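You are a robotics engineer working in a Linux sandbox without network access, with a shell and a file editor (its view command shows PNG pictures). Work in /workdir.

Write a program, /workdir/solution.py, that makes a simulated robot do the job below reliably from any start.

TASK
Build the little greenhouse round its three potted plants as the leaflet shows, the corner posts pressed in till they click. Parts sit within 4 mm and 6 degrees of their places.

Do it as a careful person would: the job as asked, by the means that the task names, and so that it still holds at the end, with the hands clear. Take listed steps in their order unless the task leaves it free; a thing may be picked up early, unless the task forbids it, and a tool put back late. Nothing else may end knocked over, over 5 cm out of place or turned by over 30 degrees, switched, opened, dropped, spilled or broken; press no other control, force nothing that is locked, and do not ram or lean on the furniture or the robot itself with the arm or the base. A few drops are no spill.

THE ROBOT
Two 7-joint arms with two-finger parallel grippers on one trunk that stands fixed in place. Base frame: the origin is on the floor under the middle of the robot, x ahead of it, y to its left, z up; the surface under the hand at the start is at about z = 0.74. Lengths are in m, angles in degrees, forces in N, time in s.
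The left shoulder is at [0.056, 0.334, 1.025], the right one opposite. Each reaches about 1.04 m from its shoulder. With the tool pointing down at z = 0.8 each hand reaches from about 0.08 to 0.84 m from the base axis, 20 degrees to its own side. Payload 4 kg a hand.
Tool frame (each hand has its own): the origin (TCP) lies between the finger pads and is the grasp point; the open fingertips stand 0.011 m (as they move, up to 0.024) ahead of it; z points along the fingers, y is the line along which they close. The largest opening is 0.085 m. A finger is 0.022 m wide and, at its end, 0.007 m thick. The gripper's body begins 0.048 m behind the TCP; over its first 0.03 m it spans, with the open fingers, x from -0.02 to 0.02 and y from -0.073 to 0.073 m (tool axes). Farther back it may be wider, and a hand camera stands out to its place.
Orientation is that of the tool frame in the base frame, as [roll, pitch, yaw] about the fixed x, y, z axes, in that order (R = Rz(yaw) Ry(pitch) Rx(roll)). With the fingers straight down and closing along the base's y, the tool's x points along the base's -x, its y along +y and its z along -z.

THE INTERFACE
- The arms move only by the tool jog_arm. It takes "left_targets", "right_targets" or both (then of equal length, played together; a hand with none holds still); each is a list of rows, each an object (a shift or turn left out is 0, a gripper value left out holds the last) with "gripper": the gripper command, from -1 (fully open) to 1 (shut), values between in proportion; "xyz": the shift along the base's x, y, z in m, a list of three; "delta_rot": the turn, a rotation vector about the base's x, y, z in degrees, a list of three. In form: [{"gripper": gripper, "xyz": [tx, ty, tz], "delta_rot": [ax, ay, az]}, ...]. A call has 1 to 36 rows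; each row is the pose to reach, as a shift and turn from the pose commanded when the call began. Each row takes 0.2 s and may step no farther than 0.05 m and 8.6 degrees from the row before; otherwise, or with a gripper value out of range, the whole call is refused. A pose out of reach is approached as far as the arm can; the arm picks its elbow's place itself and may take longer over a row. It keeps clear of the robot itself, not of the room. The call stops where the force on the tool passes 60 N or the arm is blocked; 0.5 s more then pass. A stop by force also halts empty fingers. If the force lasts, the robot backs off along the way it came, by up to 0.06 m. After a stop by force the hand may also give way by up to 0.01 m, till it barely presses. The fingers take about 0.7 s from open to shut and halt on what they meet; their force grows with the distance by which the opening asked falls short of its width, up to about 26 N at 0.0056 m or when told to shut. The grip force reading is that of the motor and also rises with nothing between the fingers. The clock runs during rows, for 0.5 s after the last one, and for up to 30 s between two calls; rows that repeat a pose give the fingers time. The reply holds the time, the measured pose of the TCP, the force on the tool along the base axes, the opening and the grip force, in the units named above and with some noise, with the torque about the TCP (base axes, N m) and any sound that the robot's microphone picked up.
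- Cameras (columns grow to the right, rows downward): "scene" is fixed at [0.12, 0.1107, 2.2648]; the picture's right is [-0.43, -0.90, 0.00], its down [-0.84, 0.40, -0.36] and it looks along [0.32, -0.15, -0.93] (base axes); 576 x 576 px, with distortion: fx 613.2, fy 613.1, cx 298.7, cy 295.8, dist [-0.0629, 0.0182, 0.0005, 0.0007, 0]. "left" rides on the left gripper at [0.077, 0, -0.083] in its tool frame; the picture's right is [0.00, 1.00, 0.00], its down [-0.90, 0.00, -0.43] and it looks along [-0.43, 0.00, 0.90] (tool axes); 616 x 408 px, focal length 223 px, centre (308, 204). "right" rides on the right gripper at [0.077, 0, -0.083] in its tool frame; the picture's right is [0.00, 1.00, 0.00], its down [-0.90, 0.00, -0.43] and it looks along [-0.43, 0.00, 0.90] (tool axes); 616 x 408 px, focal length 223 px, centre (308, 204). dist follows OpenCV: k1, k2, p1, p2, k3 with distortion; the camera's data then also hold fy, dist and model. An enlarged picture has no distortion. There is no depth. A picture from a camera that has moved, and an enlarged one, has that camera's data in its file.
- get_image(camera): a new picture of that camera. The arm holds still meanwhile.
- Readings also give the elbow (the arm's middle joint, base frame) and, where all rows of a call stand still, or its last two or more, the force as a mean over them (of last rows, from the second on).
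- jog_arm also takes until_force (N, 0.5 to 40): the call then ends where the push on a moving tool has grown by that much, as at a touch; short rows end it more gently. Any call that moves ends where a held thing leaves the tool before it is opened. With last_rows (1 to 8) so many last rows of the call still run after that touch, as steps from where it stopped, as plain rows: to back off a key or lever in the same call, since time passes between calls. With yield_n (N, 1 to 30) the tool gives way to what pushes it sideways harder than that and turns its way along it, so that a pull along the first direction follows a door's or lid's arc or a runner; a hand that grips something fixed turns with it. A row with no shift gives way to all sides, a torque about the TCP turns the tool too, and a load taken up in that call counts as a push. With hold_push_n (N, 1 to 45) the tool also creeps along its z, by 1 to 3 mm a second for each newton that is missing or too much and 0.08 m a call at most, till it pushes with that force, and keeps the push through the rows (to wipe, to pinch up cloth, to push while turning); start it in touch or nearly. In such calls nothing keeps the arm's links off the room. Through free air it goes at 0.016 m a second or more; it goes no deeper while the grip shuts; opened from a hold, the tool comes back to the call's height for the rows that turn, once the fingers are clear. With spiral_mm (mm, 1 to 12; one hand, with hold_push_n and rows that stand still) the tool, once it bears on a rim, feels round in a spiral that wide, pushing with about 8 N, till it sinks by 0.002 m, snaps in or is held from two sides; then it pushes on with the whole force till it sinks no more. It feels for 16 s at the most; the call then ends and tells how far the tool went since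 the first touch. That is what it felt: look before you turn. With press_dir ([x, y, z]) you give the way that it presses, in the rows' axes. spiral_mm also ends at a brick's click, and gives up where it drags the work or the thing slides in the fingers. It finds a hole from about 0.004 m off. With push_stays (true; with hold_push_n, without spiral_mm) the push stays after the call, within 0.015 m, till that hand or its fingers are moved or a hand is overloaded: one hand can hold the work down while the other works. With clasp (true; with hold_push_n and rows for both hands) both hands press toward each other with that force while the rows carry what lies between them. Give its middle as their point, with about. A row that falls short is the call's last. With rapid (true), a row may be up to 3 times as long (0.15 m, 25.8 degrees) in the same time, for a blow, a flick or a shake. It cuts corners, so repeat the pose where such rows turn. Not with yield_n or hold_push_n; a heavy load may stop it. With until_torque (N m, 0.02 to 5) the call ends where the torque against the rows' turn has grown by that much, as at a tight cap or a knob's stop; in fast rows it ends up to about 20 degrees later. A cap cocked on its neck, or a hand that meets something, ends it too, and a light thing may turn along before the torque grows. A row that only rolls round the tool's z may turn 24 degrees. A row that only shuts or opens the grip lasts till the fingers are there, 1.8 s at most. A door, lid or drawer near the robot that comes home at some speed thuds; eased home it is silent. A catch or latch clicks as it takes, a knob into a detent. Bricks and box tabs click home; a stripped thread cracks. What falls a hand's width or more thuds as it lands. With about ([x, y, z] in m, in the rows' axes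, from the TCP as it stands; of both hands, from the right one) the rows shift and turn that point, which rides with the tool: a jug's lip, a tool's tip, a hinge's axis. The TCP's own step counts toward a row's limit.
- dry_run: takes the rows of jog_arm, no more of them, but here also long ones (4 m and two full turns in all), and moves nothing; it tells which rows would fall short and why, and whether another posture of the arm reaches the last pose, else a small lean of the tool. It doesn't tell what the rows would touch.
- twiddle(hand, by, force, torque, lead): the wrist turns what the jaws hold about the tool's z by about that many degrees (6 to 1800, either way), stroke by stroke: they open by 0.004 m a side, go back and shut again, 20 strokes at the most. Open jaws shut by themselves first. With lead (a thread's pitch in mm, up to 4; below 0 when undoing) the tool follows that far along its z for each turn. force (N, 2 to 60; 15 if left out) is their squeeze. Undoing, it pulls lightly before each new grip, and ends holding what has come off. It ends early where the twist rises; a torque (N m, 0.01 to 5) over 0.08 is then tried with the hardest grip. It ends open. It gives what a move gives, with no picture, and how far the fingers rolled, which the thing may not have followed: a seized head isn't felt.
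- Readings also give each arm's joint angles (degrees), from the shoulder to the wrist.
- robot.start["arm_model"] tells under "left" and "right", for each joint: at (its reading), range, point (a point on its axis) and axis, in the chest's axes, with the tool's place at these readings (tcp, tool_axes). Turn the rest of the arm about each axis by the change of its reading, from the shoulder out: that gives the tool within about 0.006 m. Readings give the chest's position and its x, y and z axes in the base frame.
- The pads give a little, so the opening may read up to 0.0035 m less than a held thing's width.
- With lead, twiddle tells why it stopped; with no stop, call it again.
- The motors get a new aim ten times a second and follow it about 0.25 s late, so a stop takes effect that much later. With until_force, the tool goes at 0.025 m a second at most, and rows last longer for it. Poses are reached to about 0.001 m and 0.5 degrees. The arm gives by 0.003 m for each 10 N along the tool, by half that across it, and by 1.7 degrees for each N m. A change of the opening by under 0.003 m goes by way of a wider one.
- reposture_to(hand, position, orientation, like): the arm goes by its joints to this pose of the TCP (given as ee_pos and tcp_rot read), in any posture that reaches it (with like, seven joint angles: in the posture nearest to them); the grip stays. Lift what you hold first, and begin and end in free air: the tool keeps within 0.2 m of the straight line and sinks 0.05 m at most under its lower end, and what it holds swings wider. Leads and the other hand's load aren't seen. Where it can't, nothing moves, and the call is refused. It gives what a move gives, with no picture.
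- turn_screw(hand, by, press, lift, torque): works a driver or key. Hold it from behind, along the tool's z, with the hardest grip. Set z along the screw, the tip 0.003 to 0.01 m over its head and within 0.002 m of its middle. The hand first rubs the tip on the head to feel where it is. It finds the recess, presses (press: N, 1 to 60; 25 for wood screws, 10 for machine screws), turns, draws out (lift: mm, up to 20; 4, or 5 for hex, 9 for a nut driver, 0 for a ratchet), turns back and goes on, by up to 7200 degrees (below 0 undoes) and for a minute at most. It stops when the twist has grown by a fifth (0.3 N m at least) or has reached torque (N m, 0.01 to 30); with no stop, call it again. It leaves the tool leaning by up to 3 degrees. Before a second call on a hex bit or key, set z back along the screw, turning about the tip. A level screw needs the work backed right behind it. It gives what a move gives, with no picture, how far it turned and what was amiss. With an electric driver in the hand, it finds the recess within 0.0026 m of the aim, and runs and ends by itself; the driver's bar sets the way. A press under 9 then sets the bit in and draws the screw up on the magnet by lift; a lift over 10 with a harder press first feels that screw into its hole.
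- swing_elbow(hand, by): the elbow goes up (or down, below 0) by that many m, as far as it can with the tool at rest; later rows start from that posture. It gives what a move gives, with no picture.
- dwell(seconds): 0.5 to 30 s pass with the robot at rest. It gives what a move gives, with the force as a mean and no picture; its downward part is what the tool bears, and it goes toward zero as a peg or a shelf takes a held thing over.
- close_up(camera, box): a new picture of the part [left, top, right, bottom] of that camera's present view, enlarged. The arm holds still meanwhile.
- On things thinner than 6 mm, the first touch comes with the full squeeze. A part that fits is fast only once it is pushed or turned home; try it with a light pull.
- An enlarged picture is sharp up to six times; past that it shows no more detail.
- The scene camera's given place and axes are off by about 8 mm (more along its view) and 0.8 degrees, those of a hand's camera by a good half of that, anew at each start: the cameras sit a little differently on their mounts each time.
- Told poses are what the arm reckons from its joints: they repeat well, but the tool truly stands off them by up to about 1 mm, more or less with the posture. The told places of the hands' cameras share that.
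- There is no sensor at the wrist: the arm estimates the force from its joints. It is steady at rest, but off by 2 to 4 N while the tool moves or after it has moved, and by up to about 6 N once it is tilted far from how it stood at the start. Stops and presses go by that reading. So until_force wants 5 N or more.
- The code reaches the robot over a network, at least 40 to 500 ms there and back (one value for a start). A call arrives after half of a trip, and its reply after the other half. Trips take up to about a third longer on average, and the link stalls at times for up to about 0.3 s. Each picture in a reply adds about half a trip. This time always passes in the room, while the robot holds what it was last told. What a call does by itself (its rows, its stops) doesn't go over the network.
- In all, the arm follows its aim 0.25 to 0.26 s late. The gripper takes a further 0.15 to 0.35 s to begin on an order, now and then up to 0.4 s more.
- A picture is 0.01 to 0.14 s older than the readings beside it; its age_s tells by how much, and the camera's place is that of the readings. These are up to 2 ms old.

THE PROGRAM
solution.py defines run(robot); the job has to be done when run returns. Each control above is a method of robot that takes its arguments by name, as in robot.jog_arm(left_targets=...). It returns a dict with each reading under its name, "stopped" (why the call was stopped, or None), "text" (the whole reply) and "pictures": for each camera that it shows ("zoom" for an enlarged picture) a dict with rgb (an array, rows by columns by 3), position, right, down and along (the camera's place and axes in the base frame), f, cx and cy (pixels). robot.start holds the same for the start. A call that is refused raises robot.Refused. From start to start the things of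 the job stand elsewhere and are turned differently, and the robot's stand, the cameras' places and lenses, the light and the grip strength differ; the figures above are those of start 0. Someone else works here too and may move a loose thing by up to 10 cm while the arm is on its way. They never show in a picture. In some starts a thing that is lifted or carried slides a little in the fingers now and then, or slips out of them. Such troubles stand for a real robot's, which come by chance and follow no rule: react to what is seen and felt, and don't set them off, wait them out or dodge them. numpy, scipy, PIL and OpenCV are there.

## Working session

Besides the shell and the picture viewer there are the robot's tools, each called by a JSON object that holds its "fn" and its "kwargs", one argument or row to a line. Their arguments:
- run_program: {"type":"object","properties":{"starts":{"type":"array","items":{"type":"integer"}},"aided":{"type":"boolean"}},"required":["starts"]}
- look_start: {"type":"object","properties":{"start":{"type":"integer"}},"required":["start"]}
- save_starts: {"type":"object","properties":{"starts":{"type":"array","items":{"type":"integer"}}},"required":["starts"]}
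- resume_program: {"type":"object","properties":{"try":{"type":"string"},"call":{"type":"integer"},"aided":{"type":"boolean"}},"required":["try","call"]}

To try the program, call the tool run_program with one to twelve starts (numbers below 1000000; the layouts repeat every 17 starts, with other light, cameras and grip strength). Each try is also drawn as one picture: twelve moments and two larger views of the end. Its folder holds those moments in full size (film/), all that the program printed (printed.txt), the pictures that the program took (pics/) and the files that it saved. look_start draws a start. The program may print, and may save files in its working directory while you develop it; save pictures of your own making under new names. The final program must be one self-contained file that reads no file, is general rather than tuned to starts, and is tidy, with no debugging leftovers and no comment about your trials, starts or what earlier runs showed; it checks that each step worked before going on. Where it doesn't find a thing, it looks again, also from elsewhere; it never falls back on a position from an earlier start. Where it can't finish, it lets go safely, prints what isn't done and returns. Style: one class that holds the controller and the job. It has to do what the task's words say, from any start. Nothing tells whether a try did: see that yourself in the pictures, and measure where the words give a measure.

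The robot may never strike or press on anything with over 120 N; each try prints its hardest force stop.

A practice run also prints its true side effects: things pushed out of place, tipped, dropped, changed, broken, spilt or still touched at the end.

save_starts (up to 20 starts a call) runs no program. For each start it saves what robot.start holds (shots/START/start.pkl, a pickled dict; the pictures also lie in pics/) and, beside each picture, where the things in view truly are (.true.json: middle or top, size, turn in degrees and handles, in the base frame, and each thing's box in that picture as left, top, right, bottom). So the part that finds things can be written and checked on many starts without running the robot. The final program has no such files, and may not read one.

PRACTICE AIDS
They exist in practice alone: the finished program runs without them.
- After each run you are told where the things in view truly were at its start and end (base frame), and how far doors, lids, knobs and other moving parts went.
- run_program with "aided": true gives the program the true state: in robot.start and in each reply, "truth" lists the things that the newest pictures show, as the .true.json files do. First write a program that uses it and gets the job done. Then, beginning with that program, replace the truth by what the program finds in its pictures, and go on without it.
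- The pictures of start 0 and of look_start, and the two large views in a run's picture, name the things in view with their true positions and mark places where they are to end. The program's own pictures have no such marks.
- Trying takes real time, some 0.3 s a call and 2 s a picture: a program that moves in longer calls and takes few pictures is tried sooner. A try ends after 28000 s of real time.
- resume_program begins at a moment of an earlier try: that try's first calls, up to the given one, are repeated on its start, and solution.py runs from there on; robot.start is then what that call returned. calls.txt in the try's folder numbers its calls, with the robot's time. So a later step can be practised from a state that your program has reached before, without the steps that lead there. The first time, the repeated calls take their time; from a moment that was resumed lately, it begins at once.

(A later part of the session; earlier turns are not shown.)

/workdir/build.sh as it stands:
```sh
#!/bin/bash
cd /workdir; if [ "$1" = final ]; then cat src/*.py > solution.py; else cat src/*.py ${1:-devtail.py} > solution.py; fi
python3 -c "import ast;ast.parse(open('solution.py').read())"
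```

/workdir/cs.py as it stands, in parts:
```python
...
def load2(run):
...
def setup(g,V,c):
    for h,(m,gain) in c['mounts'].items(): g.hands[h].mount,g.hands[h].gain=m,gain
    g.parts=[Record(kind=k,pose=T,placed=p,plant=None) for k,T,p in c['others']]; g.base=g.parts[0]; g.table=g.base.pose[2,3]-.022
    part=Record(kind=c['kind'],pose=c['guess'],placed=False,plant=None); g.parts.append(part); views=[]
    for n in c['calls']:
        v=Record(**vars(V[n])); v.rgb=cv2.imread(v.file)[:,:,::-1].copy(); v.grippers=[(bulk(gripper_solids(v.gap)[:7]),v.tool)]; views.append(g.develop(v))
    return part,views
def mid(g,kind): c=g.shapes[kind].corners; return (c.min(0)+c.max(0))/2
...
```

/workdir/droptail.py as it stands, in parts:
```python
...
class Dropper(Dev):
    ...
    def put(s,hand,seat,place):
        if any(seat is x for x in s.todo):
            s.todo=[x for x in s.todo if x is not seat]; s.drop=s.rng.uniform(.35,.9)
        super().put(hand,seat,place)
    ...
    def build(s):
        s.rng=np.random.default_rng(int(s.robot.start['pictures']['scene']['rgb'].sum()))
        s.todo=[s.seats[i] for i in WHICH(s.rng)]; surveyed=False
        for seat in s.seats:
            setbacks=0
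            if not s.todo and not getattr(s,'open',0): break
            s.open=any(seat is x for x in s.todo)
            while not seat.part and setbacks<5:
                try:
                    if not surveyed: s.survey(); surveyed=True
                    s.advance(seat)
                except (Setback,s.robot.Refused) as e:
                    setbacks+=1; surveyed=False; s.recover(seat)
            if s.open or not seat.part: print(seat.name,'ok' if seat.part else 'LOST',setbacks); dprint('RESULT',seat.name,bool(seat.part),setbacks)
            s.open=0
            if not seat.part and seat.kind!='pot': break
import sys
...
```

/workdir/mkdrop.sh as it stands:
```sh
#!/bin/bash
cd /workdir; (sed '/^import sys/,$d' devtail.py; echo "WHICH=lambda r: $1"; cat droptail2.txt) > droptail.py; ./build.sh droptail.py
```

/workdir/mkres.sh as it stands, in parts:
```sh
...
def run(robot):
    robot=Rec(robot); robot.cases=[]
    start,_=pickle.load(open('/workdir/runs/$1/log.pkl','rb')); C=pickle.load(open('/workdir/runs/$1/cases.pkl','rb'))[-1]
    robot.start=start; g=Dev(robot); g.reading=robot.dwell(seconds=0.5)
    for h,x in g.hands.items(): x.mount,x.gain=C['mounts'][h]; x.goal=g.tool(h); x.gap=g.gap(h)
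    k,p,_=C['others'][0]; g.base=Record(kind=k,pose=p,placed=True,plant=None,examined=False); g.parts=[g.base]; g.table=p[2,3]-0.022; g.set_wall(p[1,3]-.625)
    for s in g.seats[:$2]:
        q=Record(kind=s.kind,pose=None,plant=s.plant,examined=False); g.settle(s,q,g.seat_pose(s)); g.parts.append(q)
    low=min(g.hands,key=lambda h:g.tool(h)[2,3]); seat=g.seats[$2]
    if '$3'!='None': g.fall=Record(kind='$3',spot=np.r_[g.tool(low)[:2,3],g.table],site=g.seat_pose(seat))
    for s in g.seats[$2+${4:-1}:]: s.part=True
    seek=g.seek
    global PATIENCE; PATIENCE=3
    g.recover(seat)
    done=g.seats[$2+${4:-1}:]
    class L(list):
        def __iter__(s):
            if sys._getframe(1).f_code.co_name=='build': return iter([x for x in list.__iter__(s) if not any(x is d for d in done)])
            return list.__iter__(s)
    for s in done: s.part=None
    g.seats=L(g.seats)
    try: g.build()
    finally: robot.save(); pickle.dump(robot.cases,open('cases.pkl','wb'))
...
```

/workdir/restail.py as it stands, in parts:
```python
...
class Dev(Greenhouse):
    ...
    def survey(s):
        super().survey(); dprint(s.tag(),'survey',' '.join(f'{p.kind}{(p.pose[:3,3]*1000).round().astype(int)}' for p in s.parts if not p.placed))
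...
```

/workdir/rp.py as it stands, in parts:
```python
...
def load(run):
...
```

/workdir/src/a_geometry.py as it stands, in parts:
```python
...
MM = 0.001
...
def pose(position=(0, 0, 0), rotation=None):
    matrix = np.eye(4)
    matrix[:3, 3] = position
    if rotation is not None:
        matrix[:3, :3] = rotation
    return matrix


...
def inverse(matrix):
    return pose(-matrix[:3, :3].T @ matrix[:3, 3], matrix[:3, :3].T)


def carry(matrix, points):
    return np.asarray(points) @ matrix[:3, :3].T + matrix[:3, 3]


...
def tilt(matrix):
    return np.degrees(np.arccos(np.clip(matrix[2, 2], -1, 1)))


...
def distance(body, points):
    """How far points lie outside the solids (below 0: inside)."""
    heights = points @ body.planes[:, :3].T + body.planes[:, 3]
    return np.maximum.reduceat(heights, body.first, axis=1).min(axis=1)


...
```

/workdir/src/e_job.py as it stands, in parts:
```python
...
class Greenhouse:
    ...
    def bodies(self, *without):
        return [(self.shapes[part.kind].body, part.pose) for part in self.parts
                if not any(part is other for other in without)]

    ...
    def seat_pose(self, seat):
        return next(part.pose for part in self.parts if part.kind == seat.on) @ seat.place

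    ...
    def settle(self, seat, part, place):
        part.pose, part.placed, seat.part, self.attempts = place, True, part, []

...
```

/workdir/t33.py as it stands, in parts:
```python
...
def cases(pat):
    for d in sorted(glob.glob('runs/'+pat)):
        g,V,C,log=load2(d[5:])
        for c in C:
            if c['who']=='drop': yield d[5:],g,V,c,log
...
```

```bash
cd /workdir && cut -c1-260 $(ls -d runs/*|tail -1)/dev.txt
```

```text
  #1 t=759.7 dwell []
#1 t=760 SETBACK None
#33 t=803 survey cap[543  60 751]
#42 t=823 survey examine cap [(172, 62, 26), (159, 45, 16), (148, 50, 23), (139, 55, 19), (123, 33, 16), (113, 30, 15), (89, 27, 14), (64, 42, 18), (61, 52, 21), (28, 99, 33), (28, 99, 35), (27, 99, 35)] err [ 0.3 -0.  -0.9] yaw 0.4 tilt 152.6/154
#42 t=823 ridge cap: left cost 19.8 lean 90 yaw 105>90 SKEW 33 from [541.3  59.7 756.1]  RELAY at [94.   8.7  1.4] tool 30
  reach_for #46 n1 q 0.82 step [-0.2 -0.1  0.2  0.3  0.2 -0.1] err [ 0.4 -0.2 -1.1] yaw 0.6 tilt 152.9/154 track [0. 0. 0. 0. 0. 0.]
  reach_for #50 n1 q 0.95 step [-0.7 -0.4 -0.4  0.1  0.1  0.1] err [-0.  -1.1 -0.9] yaw 0.5 tilt 153.0/153 track [0. 0. 0. 0. 0. 0.]
  reach_for #50 n2 q 0.91 step [ 0.5  0.5 -0.1 -0.  -0.  -0. ] err [ 0.2 -0.5 -0.6] yaw 0.6 tilt 152.9/153 track [0. 0. 0. 0. 0. 0.]
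  SCOOP [(0.0168, [0.1, 0.3, -0.9], None), (0.0168, [-0.1, -1.0, -1.0], None), (0.0053, [-1.6, -0.1, 3.1], None), (0.0032, [-0.3, -1.1, -2.8], None)]
  reach_for #57 n1 q 0.94 step [ 1.8 -0.5 -2.7 -0.7  0.1  2.3] err [-1.1  2.7 -1.1] yaw 0.2 tilt 52.8/54 track [0. 0. 0. 0. 0. 0.]
  reach_for #61 n1 q 0.87 step [ 0.7 -0.4 -0.1  0.3  0.1 -0.1] err [ 0.4  1.8 -0.7] yaw 1.2 tilt 53.2/53 track [0. 0. 0. 0. 0. 0.]
  reach_for #61 n2 q 0.89 step [ 0.2  0.2 -0.   0.1  0.2  0.1] err [ 0.6  2.  -0.8] yaw 1.4 tilt 53.3/53 track [0. 0. 0. 0. 0. 0.]
  HAND 54 jog_arm [('l', 23)] [(0.0027, [-0.7, 1.2, -5.0], [6, 35, -2, 68, -45, 76, -28]), (0.0853, [-2.1, -1.4, 0.2], [14, -5, 4, 112, 4, 54, -12])] None
  HAND 55 jog_arm [('r', 18)] [(0.0027, [-0.9, 0.7, -3.5], [6, 35, -2, 68, -45, 76, -28]), (0.0168, [-0.1, 1.2, -0.9], [4, 22, 10, 74, -48, 91, 6])] None
  HAND 56 jog_arm [('r', 1)] [(0.0027, [-1.1, 1.4, -3.3], [6, 35, -2, 68, -45, 76, -28]), (0.0168, [0.0, 0.3, -0.5], [4, 22, 10, 74, -48, 91, 6])] None
  HAND 58 jog_arm [('r', 4)] [(0.0027, [-0.8, 0.1, -5.3], [6, 35, -2, 68, -45, 76, -28]), (0.0168, [-1.1, -0.5, -0.8], [8, 22, 8, 75, -49, 86, 6])] None
  HAND 59 jog_arm [('r', 14)] [(0.0032, [-0.8, 1.0, -4.5], [6, 35, -2, 68, -45, 76, -28]), (0.0168, [-0.7, -1.5, 1.0], [12, 24, 6, 81, -50, 77, 7])] None
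  HAND 60 jog_arm [('r', 1)] [(0.0032, [-0.7, 1.4, -4.3], [6, 35, -2, 68, -45, 76, -28]), (0.0168, [-0.5, -1.8, 0.4], [12, 24, 6, 81, -50, 77, 7])] None
  HAND 62 jog_arm [('r', 1)] [(0.0032, [-1.4, 2.0, -5.5], [6, 35, -2, 68, -45, 76, -28]), (0.0164, [0.1, -2.6, -0.5], [12, 24, 6, 80, -50, 77, 7])] None
  HAND 63 jog_arm [('r', 1)] [(0.0032, [-3.2, 1.5, -3.9], [6, 35, -2, 67, -45, 76, -28]), (0.008, [0.2, -1.6, -1.5], [12, 24, 6, 80, -50, 77, 6])] None
  HAND 64 jog_arm [('l', 2)] [(0.0128, [-1.9, 0.4, -3.7], [6, 35, -2, 68, -45, 76, -28]), (0.008, [-1.9, -0.7, -2.0], [12, 24, 6, 80, -50, 77, 7])] None
  HAND 65 jog_arm [('l', 9)] [(0.0128, [0.9, -1.1, -4.1], [0, 33, -1, 58, -44, 90, -31]), (0.008, [-0.5, -1.3, -1.7], [12, 24, 6, 80, -50, 77, 7])] None
  HAND 66 jog_arm [('l', 27)] [(0.0128, [1.0, -0.5, 0.2], [-34, 10, 14, 89, -2, 81, 48]), (0.008, [-1.7, -0.4, -1.7], [12, 24, 6, 80, -50, 77, 7])] None
    site q 0.77 [-0.6 -0.5  0.6  0.   0.   0.1]
    site q 0.99 [-0.8  0.9 -0.1  0.  -0.   0.1]
  aim #70 n2 q 0.93 step [-2.1 -0.1  0.6  0.1 -1.8 -0.1] err [ 0.  -0.2 -0.2] yaw -0.1 tilt 1.7/2 track [0. 0. 0. 0. 0. 0.] qs [42, 42, 42, 14, 13, 11, 42]
    site q 0.79 [-0.6 -0.7  0.7  0.   0.   0.1]
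    site q 1.00 [-0.8  0.9 -0.   0.  -0.   0.1]
  aim #75 n2 q 0.84 step [-0.1 -0.1 -0.2  0.2 -0.1  0.1] err [ 0.4 -0.1 -0. ] yaw 0.1 tilt 0.1/0 track [0. 0. 0. 0. 0. 0.] qs [39, 38, 39, 39, 17, 13, 39]
  #79 t=901.8 jog_arm ["stopped in row 12 (right hand): the force on the tool changed by as much as was asked; the commanded pose now lies on the row's line, as far along as the tool got"]
    rest [ 0.2 -0.6  0.1] F [0.1, -0.8, -0.5]  
  inspect #84 cap n2 q [79, 63] a [33, 32] off [-0.2  0.  -0.1  1.4 -0.1 -0.1] err [ 0.3  0.2 -0.8] yaw 0.0 tilt 1.4/0
real time 198
```

```bash
cd /workdir && rm -rf bak/src034; cp -r src bak/src034; ./mkres.sh 033_start339 8 "short pane"
```

```text
(no output)
```

{"fn": "resume_program", "kwargs": {
  "try": "031_start339",
  "call": 299,
  "aided": true
}}

```text
start 339: the program ran to its end; ended at 752 s after 131 calls; force stops 0; side effects: none; picture: runs/035_start339/film.png
truly, at the start (base frame, m): potted ruby houseleek middle [0.539, -0.323, 0.782], turned -170.0 degrees; potted white ghost plant middle [0.509, 0.076, 0.774], turned 127.0 degrees; potted golden sedum middle [0.493, 0.0, 0.774], turned -98.0 degrees; long wall pane middle [0.679, 0.38, 0.795], turned -90.0 degrees; long wall pane middle [0.729, 0.38, 0.795], turned -90.0 degrees; short wall pane middle [0.629, 0.45, 0.795], turned -90.0 degrees; short wall pane middle [0.629, 0.31, 0.795], turned -90.0 degrees; roof frame middle [0.773, -0.233, 0.771], turned -94.0 degrees; roof pane middle [0.565, 0.38, 0.766], turned -90.0 degrees; roof pane middle [0.61, -0.205, 0.766], turned -90.0 degrees; ridge cap middle [0.502, 0.38, 0.765], turned -90.0 degrees; corner post middle [0.783, 0.47, 0.809], turned -90.0 degrees; corner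 post middle [0.783, 0.41, 0.809], turned -90.0 degrees; corner post middle [0.783, 0.35, 0.809], turned -90.0 degrees; corner post middle [0.783, 0.29, 0.809], turned -90.0 degrees; greenhouse pane board middle [0.645, 0.38, 0.755], turned -90.0 degrees
truly, at the end (base frame, m): potted ruby houseleek middle [0.675, 0.145, 0.795], turned -80.0 degrees; potted white ghost plant middle [0.675, 0.085, 0.796], turned 66.0 degrees; potted golden sedum middle [0.675, 0.024, 0.796], turned -161.0 degrees; long wall pane middle [0.682, 0.38, 0.795], turned -90.0 degrees; long wall pane middle [0.729, 0.38, 0.795], turned -90.0 degrees; short wall pane middle [0.676, -0.015, 0.808], turned 180.0 degrees; short wall pane middle [0.656, 0.309, 0.807], turned -90.0 degrees; roof frame middle [0.773, -0.233, 0.771], turned -94.0 degrees; roof pane middle [0.565, 0.38, 0.766], turned -90.0 degrees; roof pane middle [0.61, -0.205, 0.766], turned -90.0 degrees; ridge cap middle [0.502, 0.38, 0.765], turned -90.0 degrees; corner post middle [0.62, -0.015, 0.806], turned -90.0 degrees; corner post middle [0.62, 0.185, 0.806], turned -89.0 degrees; corner post middle [0.73, 0.185, 0.806], turned -89.0 degrees; corner post middle [0.73, -0.015, 0.806], turned -90.0 degrees; greenhouse roof board middle [0.645, -0.205, 0.748], turned -90.0 degrees
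left wall pane: it was not found
left wall pane: it was not found
left wall pane: it is not where it was expected
Not done: left wall pane
```

```bash
cd /workdir && grep -v "HAND\|site q" $(ls -d runs/*|tail -1)/dev.txt | cut -c1-230
```

```text
  #1 t=513.3 dwell []
#1 t=513 SETBACK None
#40 t=568 survey frame[ 773 -233  748] roof pane[566 380 756] roof pane[ 610 -205  756] cap[502 381 761] long pane[731 380 749] long pane[681 380 749]
#40 t=568 SETBACK it was not found
#80 t=637 survey frame[ 773 -233  749] roof pane[566 380 756] roof pane[ 610 -205  756] cap[502 381 761] long pane[731 380 748] long pane[682 380 749]
#80 t=637 SETBACK it was not found
  #82 t=658.6 reposture_to []
  #105 t=688.9 reposture_to []
#125 t=719 survey frame[ 772 -233  749] roof pane[566 380 755] roof pane[ 610 -205  756] cap[502 380 762] long pane[731 381 748] long pane[681 381 749] short pane[682 306 747]
#125 t=719 left wall pane: left cost 5.5 lean 12 yaw 90>0 from [681.8 306.4 747.4] 
  reach_for #128 n1 q 0.10 step [0. 0. 0. 0. 0. 0.] err [ 26.8  -1.3 -13.1] yaw -0.3 tilt 2.0/36 track [0. 0. 0. 0. 0. 0.]
#128 t=741 SETBACK it is not where it was expected
real time 302
```

```bash
cd /workdir && cat > t73.py <<'E'
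# replay a survey after a fall from a resume run: run, dev run, seats done, kind, first call, last call
from cs import *
run,dev,done,kind=sys.argv[1:5]; done=int(done); a,b=map(int,sys.argv[5:7])
g,V,C,log=load2(run); C=pickle.load(open(f'runs/{dev}/cases.pkl','rb'))[-1]
c=dict(C,others=C['others'][:1],calls=[n for n in V if a<=n<=b]); part,views=setup(g,V,c); g.parts.pop(); g.base.placed=True
for s in g.seats[:done]:
    q=Record(kind=s.kind,pose=None,plant=s.plant); g.settle(s,q,g.seat_pose(s)); g.parts.append(q)
r=log[0][2]; low=min(g.hands,key=lambda h:r[h+'_ee_pos'][2]); g.fall=Record(kind=kind,spot=np.r_[r[low+'_ee_pos'][:2],g.table],site=g.seat_pose(g.seats[done]))
print(len(views),g.fall.spot)
g.overviews=lambda: views[:-3]; g.look_round=lambda *a: views[-3:]
cand=g.candidates
def candidates(k,views,count,hints,fallen):
    F=cand(k,views,count,hints,fallen)
    if k==kind:
        print(k,fallen)
        for f in F[:8]: print('   ',carry(f.pose,mid(g,k)).round(3),'n',f.pose[:3,1].round(2),'t',round(tilt(f.pose)),'q',round(f.quality,2),round(f.agreement,2),[round((distance(b,carry(inverse(p),carry(f.pose,g.shapes[k].points)))<-.5*MM).mean(),2) for b,p in g.bodies()][-2:])
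    return F
g.candidates=candidates
t=time.time(); g.survey(); print(time.time()-t,[(p.kind,carry(p.pose,mid(g,p.kind)).round(3).tolist(),round(tilt(p.pose))) for p in g.parts if not p.placed])
E
python3 t73.py 035_start339 033_start339 8 "short pane" 1 40 & python3 t73.py 035_start339 033_start339 8 "short pane" 41 80 > v/o2.txt; wait; cat v/o2.txt
```

```text
15 [ 0.42  -0.225  0.74 ]
short pane False
    [0.683 0.313 0.793] n [-1.    0.    0.02] t 2 q 0.34 0.12 [np.float64(0.0), np.float64(0.02)]
    [0.63  0.312 0.795] n [-1.    0.   -0.01] t 1 q 0.19 0.08 [np.float64(0.0), np.float64(0.0)]
    [0.705 0.346 0.795] n [-0.18 -0.98 -0.01] t 1 q 0.17 0.06 [np.float64(0.0), np.float64(0.0)]
    [0.618 0.34  0.793] n [-0.36  0.93 -0.  ] t 2 q 0.14 0.04 [np.float64(0.0), np.float64(0.0)]
    [0.653 0.307 0.795] n [-1.    0.02 -0.  ] t 1 q 0.1 0.04 [np.float64(0.0), np.float64(0.0)]
short pane True
    [0.683 0.313 0.793] n [-1.    0.    0.02] t 2 q 0.34 0.12 [np.float64(0.0), np.float64(0.02)]
    [0.63  0.312 0.795] n [-1.    0.   -0.01] t 1 q 0.19 0.08 [np.float64(0.0), np.float64(0.0)]
    [0.705 0.346 0.795] n [-0.18 -0.98 -0.01] t 1 q 0.17 0.06 [np.float64(0.0), np.float64(0.0)]
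    [0.618 0.34  0.793] n [-0.36  0.93 -0.  ] t 2 q 0.14 0.04 [np.float64(0.0), np.float64(0.0)]
    [0.653 0.307 0.795] n [-1.    0.02 -0.  ] t 1 q 0.1 0.04 [np.float64(0.0), np.float64(0.0)]
short pane True
    [0.683 0.313 0.793] n [-1.    0.    0.02] t 2 q 0.34 0.12 [np.float64(0.0), np.float64(0.02)]
    [0.63  0.312 0.795] n [-1.    0.   -0.01] t 1 q 0.19 0.08 [np.float64(0.0), np.float64(0.0)]
    [0.705 0.346 0.795] n [-0.18 -0.98 -0.01] t 1 q 0.17 0.06 [np.float64(0.0), np.float64(0.0)]
    [0.618 0.34  0.793] n [-0.36  0.93 -0.  ] t 2 q 0.14 0.04 [np.float64(0.0), np.float64(0.0)]
    [0.653 0.307 0.795] n [-1.    0.02 -0.  ] t 1 q 0.1 0.04 [np.float64(0.0), np.float64(0.0)]
17.454333543777466 [('frame', [0.773, -0.233, 0.77], 0), ('roof pane', [0.566, 0.38, 0.765], 0), ('roof pane', [0.61, -0.205, 0.765], 0), ('cap', [0.502, 0.381, 0.764], 1), ('long pane', [0.729, 0.38, 0.795], 1), ('long pane', [0.683, 0.38, 0.795], 2)]
15 [ 0.42  -0.225  0.74 ]
short pane False
    [ 0.66  -0.017  0.795] n [ 0.01  1.   -0.  ] t 0 q 0.35 0.2 [np.float64(0.0), np.float64(0.0)]
    [0.637 0.308 0.797] n [-1.    0.   -0.02] t 3 q 0.33 0.12 [np.float64(0.0), np.float64(0.0)]
    [0.683 0.313 0.795] n [-1.    0.01  0.01] t 1 q 0.36 0.18 [np.float64(0.0), np.float64(0.01)]
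    [0.637 0.261 0.795] n [-0.11  0.99 -0.01] t 3 q 0.21 0.07 [np.float64(0.0), np.float64(0.0)]
    [0.653 0.31  0.795] n [-1.   -0.02  0.  ] t 1 q 0.15 0.04 [np.float64(0.0), np.float64(0.0)]
short pane True
    [0.637 0.308 0.797] n [-1.    0.   -0.02] t 3 q 0.33 0.12 [np.float64(0.0), np.float64(0.0)]
    [0.683 0.313 0.795] n [-1.    0.01  0.01] t 1 q 0.36 0.18 [np.float64(0.0), np.float64(0.01)]
    [0.637 0.261 0.795] n [-0.11  0.99 -0.01] t 3 q 0.21 0.07 [np.float64(0.0), np.float64(0.0)]
    [0.653 0.31  0.795] n [-1.   -0.02  0.  ] t 1 q 0.15 0.04 [np.float64(0.0), np.float64(0.0)]
    [0.682 0.22  0.795] n [-1. -0. -0.] t 1 q 0.16 0.06 [np.float64(0.0), np.float64(0.0)]
short pane True
    [0.637 0.308 0.797] n [-1.    0.   -0.02] t 3 q 0.33 0.12 [np.float64(0.0), np.float64(0.0)]
    [0.683 0.313 0.795] n [-1.    0.01  0.01] t 1 q 0.36 0.18 [np.float64(0.0), np.float64(0.01)]
    [0.637 0.261 0.795] n [-0.11  0.99 -0.01] t 3 q 0.21 0.07 [np.float64(0.0), np.float64(0.0)]
    [0.653 0.31  0.795] n [-1.   -0.02  0.  ] t 1 q 0.15 0.04 [np.float64(0.0), np.float64(0.0)]
    [0.682 0.22  0.795] n [-1. -0. -0.] t 1 q 0.16 0.06 [np.float64(0.0), np.float64(0.0)]
17.19542908668518 [('frame', [0.773, -0.233, 0.771], 0), ('roof pane', [0.566, 0.38, 0.765], 0), ('roof pane', [0.61, -0.205, 0.765], 0), ('cap', [0.502, 0.381, 0.763], 2), ('long pane', [0.73, 0.38, 0.795], 2), ('long pane', [0.683, 0.38, 0.796], 2)]
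```

```bash
cd /workdir && sed -i 's/low=min(g.hands,key=lambda h:g.tool(h)\[2,3\])/low=min(g.hands,key=lambda h:(g.gap(h)>.08,g.tool(h)[2,3]))/' mkres.sh && sed -i "s/key=lambda h:r\[h+'_ee_pos'\]\[2\]/key=lambda h:(r[h+'_finger_gap']>.08,r[h+'_ee_pos'][2])/" t73.py && ./mkres.sh 033_start339 8 "short pane"
```

```text
(no output)
```

{"fn": "resume_program", "kwargs": {
  "try": "031_start339",
  "call": 299,
  "aided": true
}}

```text
start 339: the program ran to its end; ended at 713 s after 97 calls; force stops 0; side effects: none; picture: runs/036_start339/film.png
truly, at the start (base frame, m): potted ruby houseleek middle [0.539, -0.323, 0.782], turned -170.0 degrees; potted white ghost plant middle [0.509, 0.076, 0.774], turned 127.0 degrees; potted golden sedum middle [0.493, 0.0, 0.774], turned -98.0 degrees; long wall pane middle [0.679, 0.38, 0.795], turned -90.0 degrees; long wall pane middle [0.729, 0.38, 0.795], turned -90.0 degrees; short wall pane middle [0.629, 0.45, 0.795], turned -90.0 degrees; short wall pane middle [0.629, 0.31, 0.795], turned -90.0 degrees; roof frame middle [0.773, -0.233, 0.771], turned -94.0 degrees; roof pane middle [0.565, 0.38, 0.766], turned -90.0 degrees; roof pane middle [0.61, -0.205, 0.766], turned -90.0 degrees; ridge cap middle [0.502, 0.38, 0.765], turned -90.0 degrees; corner post middle [0.783, 0.47, 0.809], turned -90.0 degrees; corner post middle [0.783, 0.41, 0.809], turned -90.0 degrees; corner post middle [0.783, 0.35, 0.809], turned -90.0 degrees; corner post middle [0.783, 0.29, 0.809], turned -90.0 degrees; greenhouse pane board middle [0.645, 0.38, 0.755], turned -90.0 degrees
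truly, at the end (base frame, m): potted ruby houseleek middle [0.675, 0.145, 0.795], turned -80.0 degrees; potted white ghost plant middle [0.675, 0.085, 0.796], turned 66.0 degrees; potted golden sedum middle [0.675, 0.024, 0.796], turned -161.0 degrees; long wall pane middle [0.682, 0.38, 0.795], turned -90.0 degrees; long wall pane middle [0.729, 0.38, 0.795], turned -90.0 degrees; short wall pane middle [0.676, -0.015, 0.808], turned 180.0 degrees; short wall pane middle [0.676, 0.184, 0.809], turned 180.0 degrees; roof frame middle [0.773, -0.233, 0.771], turned -94.0 degrees; roof pane middle [0.565, 0.38, 0.766], turned -90.0 degrees; roof pane middle [0.61, -0.205, 0.766], turned -90.0 degrees; ridge cap middle [0.502, 0.38, 0.765], turned -90.0 degrees; corner post middle [0.62, -0.015, 0.806], turned -90.0 degrees; corner post middle [0.62, 0.185, 0.806], turned -89.0 degrees; corner post middle [0.73, 0.185, 0.806], turned -89.0 degrees; corner post middle [0.73, -0.015, 0.806], turned -90.0 degrees; greenhouse roof board middle [0.645, -0.205, 0.748], turned -90.0 degrees
The greenhouse is built.
```

```bash
cd /workdir && grep -v "HAND\|site q" $(ls -d runs/*|tail -1)/dev.txt | cut -c1-230
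```

```text
  #1 t=513.3 dwell []
#1 t=513 SETBACK None
#40 t=566 survey frame[ 773 -233  748] roof pane[ 610 -206  756] roof pane[566 380 756] cap[502 381 762] long pane[730 380 749] long pane[680 380 749] short pane[630 309 768]
#50 t=601 survey examine short pane [(35, 87, 43), (90, 78, 34)] err [-0.1  0.1 -1.3] yaw -0.1 tilt 35.2/36
#50 t=601 left wall pane: right cost 21.5 lean 120 yaw 41>0 from [682.7 309.1 843.7]  RELAY at [43.   0.  26.2] tool 47
  reach_for #54 n1 q 0.96 step [-2.  -0.1  0.6 -0.5 -0.2 -0.2] err [-0.6  2.3 -1.6] yaw -0.0 tilt 144.3/36 track [0. 0. 0. 0. 0. 0.]
  reach_for #58 n1 q 0.94 step [ 0.7  0.5  0.1  0.1  0.3 -0.2] err [-1.   1.4 -1.4] yaw 0.3 tilt 144.4/36 track [0. 0. 0. 0. 0. 0.]
  reach_for #58 n2 q 0.94 step [ 0.2  0.  -0.   0.1 -0.1  0.1] err [-1.   1.3 -1.4] yaw 0.2 tilt 144.4/36 track [0. 0. 0. 0. 0. 0.]
  reach_for #65 n1 q 0.95 step [-2.   1.  -0.6  0.6 -2.1 -0.6] err [-1.  -0.8 -0.2] yaw 0.0 tilt 64.3/115 track [0. 0. 0. 0. 0. 0.]
  reach_for #69 n1 q 0.61 step [ 0.1  0.2 -0.1  0.1  0.  -0.1] err [-1.1 -0.9  0.6] yaw -0.2 tilt 64.3/115 track [0. 0. 0. 0. 0. 0.]
  reach_for #69 n2 q 0.85 step [-0.1  0.2 -0.3  0.1  0.   0.1] err [-1.2 -1.2  0.6] yaw -0.0 tilt 64.3/115 track [0. 0. 0. 0. 0. 0.]
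  aim #78 n2 q 0.80 step [-0.2  0.2  0.2 -0.   0.2  0.3] err [-0.8 -0.1 -0.7] yaw 0.4 tilt 0.3/180 track [0. 0. 0. 0. 0. 0.] qs [36, 35, 26, 24, 20, 19, 34]
  aim #83 n2 q 0.85 step [-0.   0.  -0.2 -0.   0.2  0.1] err [-0.5  0.2 -0.6] yaw 0.0 tilt 0.1/180 track [0. 0. 0. 0. 0. 0.] qs [36, 35, 35, 25, 25, 21, 34]
  #88 t=696.1 jog_arm ["stopped in row 13 (left hand): the force on the tool changed by as much as was asked; the commanded pose now lies on the row's line, as far along as the tool got"]
    rest [ 0.7  0.  -0.4] F [-2.2, -1.5, 0.7]  
  inspect #93 short pane n2 q [85, 80] a [46, 42] off [ 1.1 -0.3 -0.1  0.3 -0.3 -0.7] err [-0.3  0.3 -0.9] yaw -0.6 tilt 0.5/180
real time 288
```

```bash
cd /workdir && sed -i "s/s.drop=s.rng.uniform(.35,.9)/s.drop=s.rng.uniform(.15,.8)/; s/if not seat.part and seat.kind!='pot': break/if not seat.part and seat.kind not in('pot',*WALL_PANES): break/; s/setbacks<5/setbacks<4/" droptail2.txt && ./mkdrop.sh "[7,8,9,10]"
```

```text
(no output)
```

{"fn": "run_program", "kwargs": {
  "starts": [400,402,404,406],
  "aided": true
}}

```text
start 400: the program ran to its end; ended at 937 s after 535 calls; force stops 0; side effects: none; picture: runs/037_start400/film.png
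truly, at the start (base frame, m): potted ruby houseleek middle [0.478, -0.119, 0.773], turned -173.0 degrees; potted white ghost plant middle [0.471, -0.391, 0.783], turned 117.0 degrees; potted golden sedum middle [0.436, -0.301, 0.783], turned -2.0 degrees; long wall pane middle [0.627, 0.282, 0.795], turned -91.0 degrees; long wall pane middle [0.677, 0.281, 0.795], turned -91.0 degrees; short wall pane middle [0.579, 0.353, 0.795], turned -91.0 degrees; short wall pane middle [0.576, 0.213, 0.795], turned -91.0 degrees; roof frame middle [0.704, -0.314, 0.771], turned 94.0 degrees; roof pane middle [0.461, 0.044, 0.749], turned -72.0 degrees; roof pane middle [0.56, -0.305, 0.766], turned -90.0 degrees; ridge cap middle [0.516, 0.387, 0.759], turned 93.0 degrees; corner post middle [0.733, 0.37, 0.809], turned -91.0 degrees; corner post middle [0.732, 0.31, 0.809], turned -91.0 degrees; corner post middle [0.731, 0.25, 0.809], turned -91.0 degrees; corner post middle [0.729, 0.19, 0.809], turned -91.0 degrees; greenhouse pane board middle [0.593, 0.282, 0.755], turned -91.0 degrees
truly, at the end (base frame, m): potted ruby houseleek middle [0.625, 0.045, 0.795], turned -173.0 degrees; potted white ghost plant middle [0.624, -0.015, 0.796], turned 116.0 degrees; potted golden sedum middle [0.625, -0.075, 0.796], turned 117.0 degrees; long wall pane middle [0.525, 0.116, 0.782], turned -176.0 degrees; long wall pane middle [0.677, 0.281, 0.795], turned -91.0 degrees; short wall pane middle [0.626, -0.115, 0.808], turned 180.0 degrees; short wall pane middle [0.472, -0.134, 0.747], turned 58.0 degrees; roof frame middle [0.704, -0.314, 0.771], turned 94.0 degrees; roof pane middle [0.461, 0.044, 0.749], turned -72.0 degrees; roof pane middle [0.56, -0.305, 0.766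], turned -90.0 degrees; ridge cap middle [0.516, 0.387, 0.759], turned 93.0 degrees; corner post middle [0.68, 0.085, 0.806], turned -90.0 degrees; corner post middle [0.57, -0.115, 0.806], turned -90.0 degrees; corner post middle [0.57, 0.085, 0.806], turned -90.0 degrees; corner post middle [0.68, -0.115, 0.806], turned -90.0 degrees; greenhouse roof board middle [0.595, -0.305, 0.748], turned -90.0 degrees
right wall pane ok 1
left wall pane LOST 4
far wall pane LOST 4
near wall pane LOST 4
roof frame LOST 4

start 402: the program ran to its end; ended at 1753 s after 1015 calls; force stops 0; side effects: none; picture: runs/037_start402/film.png
truly, at the start (base frame, m): potted ruby houseleek middle [0.431, -0.379, 0.762], turned -4.0 degrees; potted white ghost plant middle [0.429, 0.024, 0.774], turned -146.0 degrees; potted golden sedum middle [0.385, -0.234, 0.783], turned 43.0 degrees; long wall pane middle [0.579, 0.38, 0.795], turned -90.0 degrees; long wall pane middle [0.629, 0.38, 0.795], turned -90.0 degrees; short wall pane middle [0.529, 0.45, 0.795], turned -90.0 degrees; short wall pane middle [0.529, 0.31, 0.795], turned -90.0 degrees; roof frame middle [0.626, -0.263, 0.771], turned 97.0 degrees; roof pane middle [0.465, 0.38, 0.766], turned -90.0 degrees; roof pane middle [0.51, -0.205, 0.766], turned -90.0 degrees; ridge cap middle [0.402, 0.38, 0.765], turned -90.0 degrees; corner post middle [0.683, 0.47, 0.809], turned -90.0 degrees; corner post middle [0.683, 0.41, 0.809], turned -90.0 degrees; corner post middle [0.683, 0.35, 0.809], turned -90.0 degrees; corner post middle [0.683, 0.29, 0.809], turned -90.0 degrees; greenhouse pane board middle [0.545, 0.38, 0.755], turned -90.0 degrees
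truly, at the end (base frame, m): potted ruby houseleek middle [0.575, 0.145, 0.795], turned 102.0 degrees; potted white ghost plant middle [0.575, 0.085, 0.796], turned 154.0 degrees; potted golden sedum middle [0.576, 0.025, 0.796], turned 43.0 degrees; long wall pane middle [0.63, 0.083, 0.808], turned -90.0 degrees; long wall pane middle [0.588, 0.208, 0.786], turned -178.0 degrees; short wall pane middle [0.574, -0.015, 0.809], turned 0.0 degrees; short wall pane middle [0.575, 0.184, 0.808], turned -180.0 degrees; roof frame middle [0.575, 0.084, 0.879], turned -90.0 degrees; roof pane middle [0.614, 0.084, 0.887], turned -90.0 degrees; roof pane middle [0.537, 0.084, 0.887], turned -90.0 degrees; ridge cap middle [0.575, 0.084, 0.904], turned 90.0 degrees; corner post middle [0.52, 0.185, 0.806], turned -90.0 degrees; corner post middle [0.52, -0.015, 0.806], turned -90.0 degrees; corner post middle [0.63, 0.185, 0.806], turned -90.0 degrees; corner post middle [0.63, -0.015, 0.806], turned -90.0 degrees; slate base middle [0.575, 0.085, 0.756], turned -90.0 degrees
right wall pane ok 2
left wall pane ok 2
far wall pane ok 1
near wall pane LOST 4

start 404: the program ran to its end; ended at 1293 s after 688 calls; force stops 0; side effects: none; picture: runs/037_start404/film.png
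truly, at the start (base frame, m): potted ruby houseleek middle [0.395, -0.374, 0.782], turned 140.0 degrees; potted white ghost plant middle [0.425, -0.068, 0.774], turned -116.0 degrees; potted golden sedum middle [0.493, -0.408, 0.774], turned -2.0 degrees; long wall pane middle [0.579, 0.33, 0.795], turned -90.0 degrees; long wall pane middle [0.629, 0.33, 0.795], turned -90.0 degrees; short wall pane middle [0.529, 0.4, 0.795], turned -90.0 degrees; short wall pane middle [0.529, 0.26, 0.795], turned -90.0 degrees; roof frame middle [0.635, -0.255, 0.771], turned -90.0 degrees; roof pane middle [0.465, 0.33, 0.766], turned -90.0 degrees; roof pane middle [0.441, -0.236, 0.758], turned 176.0 degrees; ridge cap middle [0.403, 0.106, 0.754], turned -62.0 degrees; corner post middle [0.683, 0.42, 0.809], turned -90.0 degrees; corner post middle [0.683, 0.36, 0.809], turned -90.0 degrees; corner post middle [0.683, 0.3, 0.809], turned -90.0 degrees; corner post middle [0.683, 0.24, 0.809], turned -90.0 degrees; greenhouse roof board middle [0.545, -0.255, 0.748], turned -90.0 degrees
truly, at the end (base frame, m): potted ruby houseleek middle [0.575, 0.095, 0.795], turned 50.0 degrees; potted white ghost plant middle [0.575, 0.034, 0.796], turned -61.0 degrees; potted golden sedum middle [0.575, -0.025, 0.796], turned 117.0 degrees; long wall pane middle [0.631, 0.035, 0.808], turned -90.0 degrees; long wall pane middle [0.52, 0.036, 0.808], turned -90.0 degrees; short wall pane middle [0.575, -0.064, 0.808], turned 180.0 degrees; short wall pane middle [0.575, 0.135, 0.808], turned 0.0 degrees; roof frame middle [0.635, -0.255, 0.771], turned -90.0 degrees; roof pane middle [0.463, 0.331, 0.766], turned -90.0 degrees; roof pane middle [0.441, -0.236, 0.758], turned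 175.0 degrees; ridge cap middle [0.395, 0.102, 0.751], turned -68.0 degrees; corner post middle [0.63, -0.065, 0.806], turned -90.0 degrees; corner post middle [0.63, 0.135, 0.806], turned -90.0 degrees; corner post middle [0.52, -0.065, 0.806], turned -90.0 degrees; corner post middle [0.52, 0.135, 0.806], turned -90.0 degrees; slate base middle [0.575, 0.035, 0.756], turned -90.0 degrees
right wall pane ok 1
left wall pane ok 2
far wall pane ok 1
near wall pane ok 1

start 406: the program ran to its end; ended at 1104 s after 574 calls; force stops 0; side effects: none; picture: runs/037_start406/film.png
truly, at the start (base frame, m): potted ruby houseleek middle [0.525, -0.389, 0.773], turned 114.0 degrees; potted white ghost plant middle [0.464, 0.127, 0.774], turned 85.0 degrees; potted golden sedum middle [0.541, -0.289, 0.783], turned -114.0 degrees; long wall pane middle [0.679, 0.38, 0.795], turned -90.0 degrees; long wall pane middle [0.729, 0.38, 0.795], turned -90.0 degrees; short wall pane middle [0.629, 0.45, 0.795], turned -90.0 degrees; short wall pane middle [0.629, 0.31, 0.795], turned -90.0 degrees; roof frame middle [0.735, -0.205, 0.771], turned -90.0 degrees; roof pane middle [0.565, 0.38, 0.766], turned -90.0 degrees; roof pane middle [0.619, -0.278, 0.766], turned 93.0 degrees; ridge cap middle [0.502, 0.38, 0.765], turned -90.0 degrees; corner post middle [0.783, 0.47, 0.809], turned -90.0 degrees; corner post middle [0.783, 0.41, 0.809], turned -90.0 degrees; corner post middle [0.783, 0.35, 0.809], turned -90.0 degrees; corner post middle [0.783, 0.29, 0.809], turned -90.0 degrees; greenhouse roof board middle [0.645, -0.205, 0.748], turned -90.0 degrees
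truly, at the end (base frame, m): potted ruby houseleek middle [0.674, 0.145, 0.795], turned -158.0 degrees; potted white ghost plant middle [0.674, 0.085, 0.796], turned -6.0 degrees; potted golden sedum middle [0.675, 0.026, 0.796], turned -24.0 degrees; long wall pane middle [0.723, 0.142, 0.808], turned 104.0 degrees; long wall pane middle [0.734, 0.383, 0.795], turned -90.0 degrees; short wall pane middle [0.676, -0.015, 0.808], turned -180.0 degrees; short wall pane middle [0.542, 0.216, 0.754], turned 162.0 degrees; roof frame middle [0.735, -0.205, 0.771], turned -90.0 degrees; roof pane middle [0.55, 0.354, 0.766], turned -90.0 degrees; roof pane middle [0.619, -0.278, 0.766], turned 93.0 degrees; ridge cap middle [0.506, 0.385, 0.765], turned -90.0 degrees; corner post middle [0.62, 0.185, 0.806], turned -89.0 degrees; corner post middle [0.62, -0.015, 0.806], turned -90.0 degrees; corner post middle [0.73, 0.185, 0.806], turned -89.0 degrees; corner post middle [0.73, -0.015, 0.806], turned -90.0 degrees; slate base middle [0.675, 0.085, 0.756], turned -90.0 degrees
right wall pane ok 1
left wall pane LOST 4
far wall pane LOST 4
near wall pane LOST 4
roof frame LOST 4
```

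```bash
cd /workdir; cat > dl.sh <<'E'
#!/bin/bash
for d in "$@"; do echo "== $d"; awk '/DROP/{f=1} f' $d/dev.txt | grep "DROP\|SETBACK\|RESULT\|RELAY\|SKEW\|TILTED\|REFUSED\|STAGE\|FAILED\|real time" | sed 's/ wall pane//g; s/short wall/short/g' | cut -c1-200; done
E
chmod +x dl.sh; ./dl.sh runs/037_*
```

```text
== runs/037_start400
DROP at row 17 of 31
#231 t=383 SETBACK it slipped out of the fingers
TILTED [('short', [0.587, 0.133, 0.777], 54)] FOUND [('short pane', [0.588, 0.133, 0.776], 126)]
#284 t=481 right: right cost 14.9 lean 0 yaw 1>-0 SKEW 45 from [586.9 170.  748.8] 
RESULT right True 1
DROP at row 12 of 23
#329 t=566 SETBACK it slipped out of the fingers
TILTED [('short', [0.472, -0.134, 0.747], 93)] FOUND []
#371 t=624 SETBACK it was not found
TILTED [('short', [0.472, -0.134, 0.747], 93)] FOUND []
#415 t=702 SETBACK it was not found
TILTED [('short', [0.472, -0.134, 0.747], 93)] FOUND [('short pane', [0.442, -0.127, 0.792], 97)]
#468 t=821 SETBACK it was not found
RESULT left False 4
TILTED [('short', [0.472, -0.134, 0.747], 93)] FOUND []
DROP at row 23 of 42
#522 t=920 SETBACK it slipped out of the fingers
#525 t=925 SETBACK the left arm was stopped on its way
#526 t=926 SETBACK the left arm was stopped on its way
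#527 t=928 SETBACK the left arm was stopped on its way
RESULT far False 4
#528 t=930 SETBACK the left arm was stopped on its way
#529 t=931 SETBACK the left arm was stopped on its way
#530 t=932 SETBACK the left arm was stopped on its way
#531 t=933 SETBACK the left arm was stopped on its way
RESULT near False 4
#532 t=934 SETBACK the left arm was stopped on its way
#533 t=935 SETBACK the left arm was stopped on its way
#534 t=936 SETBACK the left arm was stopped on its way
#535 t=937 SETBACK the left arm was stopped on its way
RESULT roof frame False 4
real time 1288
== runs/037_start402
DROP at row 10 of 30
#248 t=414 SETBACK it slipped out of the fingers
TILTED [('short', [0.537, 0.257, 0.798], 90)] FOUND [('short pane', [0.537, 0.258, 0.797], 89)]
    rest [ 0.2 -0.1  5.7] F [-1.6, 1.2, -1.9]  FAILED
    rest [-0.2  0.4  5.6] F [1.1, -1.7, 0.5]  FAILED
    rest [ 0.  -0.6  5.6] F [-1.0, 0.5, -0.1]  FAILED
#346 t=595 SETBACK it did not go into its seat
TILTED [('short', [0.538, 0.257, 0.798], 90)] FOUND [('short pane', [0.538, 0.258, 0.797], 90)]
#404 t=698 right: left cost 16.1 lean 90 yaw -90>0 from [537.7 211.4 797.9]  RELAY at [43.   0.  26.2] tool 12
RESULT right True 2
DROP at row 18 of 23
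#463 t=815 SETBACK it slipped out of the fingers
TILTED [('short', [0.574, -0.015, 0.809], 180), ('short', [0.485, 0.206, 0.786], 90)] FOUND [('short pane', [0.486, 0.207, 0.785], 90)]
#517 t=905 left: right cost 13.2 lean 30 yaw 161>0 SKEW 33 from [527.5 226.5 784.6] 
#533 t=942 SETBACK it did not come up cleanly in the fingers
TILTED [('short', [0.574, -0.015, 0.809], 180), ('short', [0.484, 0.208, 0.785], 90)] FOUND [('short pane', [0.485, 0.209, 0.784], 90)]
#587 t=1030 left: right cost 14.9 lean 42 yaw 170>0 SKEW 20 from [528.3 224.9 785.1] 
RESULT left True 2
DROP at row 22 of 38
#634 t=1121 SETBACK it slipped out of the fingers
TILTED [('long wall ', [0.585, 0.208, 0.786], 12), ('short', [0.574, -0.015, 0.809], 180)] FOUND []
RESULT far True 1
#707 t=1237 SETBACK no hand can take it to its place
TILTED [('long wall ', [0.585, 0.208, 0.786], 12), ('short', [0.574, -0.015, 0.809], 180)] FOUND [('long pane', [0.585, 0.206, 0.785], 9)]
#749 t=1292 SETBACK no hand can take it to its place
TILTED [('long wall ', [0.585, 0.208, 0.786], 12), ('short', [0.574, -0.015, 0.809], 180)] FOUND [('long pane', [0.585, 0.207, 0.784], 10)]
#790 t=1360 near: left cost 19.1 lean 0 yaw 2>90 from [584.4 215.7 738.7]  RELAY at [88.5  0.  86.5] tool 10
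#801 t=1405 SETBACK the left arm was stopped on its way
TILTED [('long wall ', [0.585, 0.208, 0.786], 13), ('short', [0.574, -0.015, 0.809], 180)] FOUND [('long pane', [0.585, 0.208, 0.784], 12)]
#846 t=1458 near: left cost 19.3 lean 15 yaw 0>90 from [584.5 217.8 739. ]  RELAY at [88.5  0.  86.5] tool 19
#856 t=1502 SETBACK it did not come up cleanly in the fingers
RESULT near False 4
TILTED [('long wall ', [0.588, 0.208, 0.786], 12), ('short', [0.574, -0.015, 0.809], 180)] FOUND []
real time 2669
== runs/037_start404
DROP at row 6 of 27
#230 t=427 SETBACK it slipped out of the fingers
TILTED [] FOUND []
RESULT right True 1
DROP at row 11 of 23
#316 t=592 SETBACK it slipped out of the fingers
TILTED [] FOUND []
    rest [-0.8 -0.1 99.7] F [-1.2, 0.4, 3.1]  FAILED
    rest [-1.1 -0.3 99. ] F [-1.7, 0.4, 1.8]  FAILED
    rest [-2.2 -1.1 93.1] F [-2.8, -0.2, 2.4]  FAILED
#411 t=742 SETBACK it did not go into its seat
TILTED [] FOUND []
RESULT left True 2
DROP at row 8 of 38
#502 t=909 SETBACK it slipped out of the fingers
TILTED [('long wall ', [0.65, 0.286, 0.771], 90)] FOUND [('long pane', [0.65, 0.286, 0.771], 90)]
RESULT far True 1
#587 t=1069 near: right cost 12.0 lean 15 yaw 87>90 SKEW 45 from [696.2 277.9 771.1] 
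DROP at row 13 of 19
#601 t=1110 SETBACK it slipped out of the fingers
TILTED [('long wall ', [0.427, 0.184, 0.764], 87), ('ridge cap', [0.395, 0.102, 0.751], 49)] FOUND [('cap', [0.39, 0.1, 0.746], 49), ('long pane', [0.427, 0.184, 0.764], 93)]
#656 t=1222 near: right cost 15.4 lean 0 yaw 89>90 SKEW 45 from [473.2 182.8 761.6] 
RESULT near True 1
real time 1800
== runs/037_start406
DROP at row 14 of 27
#231 t=412 SETBACK it slipped out of the fingers
TILTED [('short', [0.566, 0.344, 0.777], 88)] FOUND [('short pane', [0.565, 0.344, 0.775], 90)]
RESULT right True 1
#314 t=558 left: left cost 18.0 lean 15 yaw -28>0 SKEW 57 from [583.6 386.5 775.1] 
DROP at row 7 of 17
#326 t=587 SETBACK it slipped out of the fingers
TILTED [('short', [0.541, 0.216, 0.754], 102)] FOUND [('short pane', [0.541, 0.216, 0.752], 102)]
#379 t=688 left: right cost 20.3 lean 90 yaw 69>0 from [553.7 259.2 762.1]  RELAY at [43.   0.  26.2] tool 43
#386 t=716 SETBACK the fingers met something on their way to it
TILTED [('short', [0.541, 0.216, 0.754], 102)] FOUND [('short pane', [0.541, 0.216, 0.752], 102)]
#436 t=805 left: right cost 22.7 lean 75 yaw 74>0 from [553.8 259.3 762.3]  RELAY at [43.   0.  26.2] tool 39
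#443 t=834 SETBACK the fingers met something on their way to it
TILTED [('short', [0.541, 0.216, 0.754], 106)] FOUND [('short pane', [0.542, 0.216, 0.752], 104)]
#496 t=936 left: right cost 25.1 lean 105 yaw -107>0 from [528.2 173.5 740. ]  RELAY at [43.   0.  66.8] tool 45
#506 t=981 SETBACK the fingers met something on their way to it
RESULT left False 4
TILTED [('short', [0.542, 0.216, 0.754], 105)] FOUND [('short pane', [0.542, 0.216, 0.752], 75)]
DROP at row 31 of 46
#561 t=1088 SETBACK it slipped out of the fingers
#564 t=1092 SETBACK the left arm was stopped on its way
#565 t=1093 SETBACK the left arm was stopped on its way
#566 t=1095 SETBACK the left arm was stopped on its way
RESULT far False 4
#567 t=1096 SETBACK the left arm was stopped on its way
#568 t=1097 SETBACK the left arm was stopped on its way
#569 t=1098 SETBACK the left arm was stopped on its way
#570 t=1099 SETBACK the left arm was stopped on its way
RESULT near False 4
#571 t=1100 SETBACK the left arm was stopped on its way
#572 t=1101 SETBACK the left arm was stopped on its way
#573 t=1102 SETBACK the left arm was stopped on its way
#574 t=1104 SETBACK the left arm was stopped on its way
RESULT roof frame False 4
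real time 1482
```

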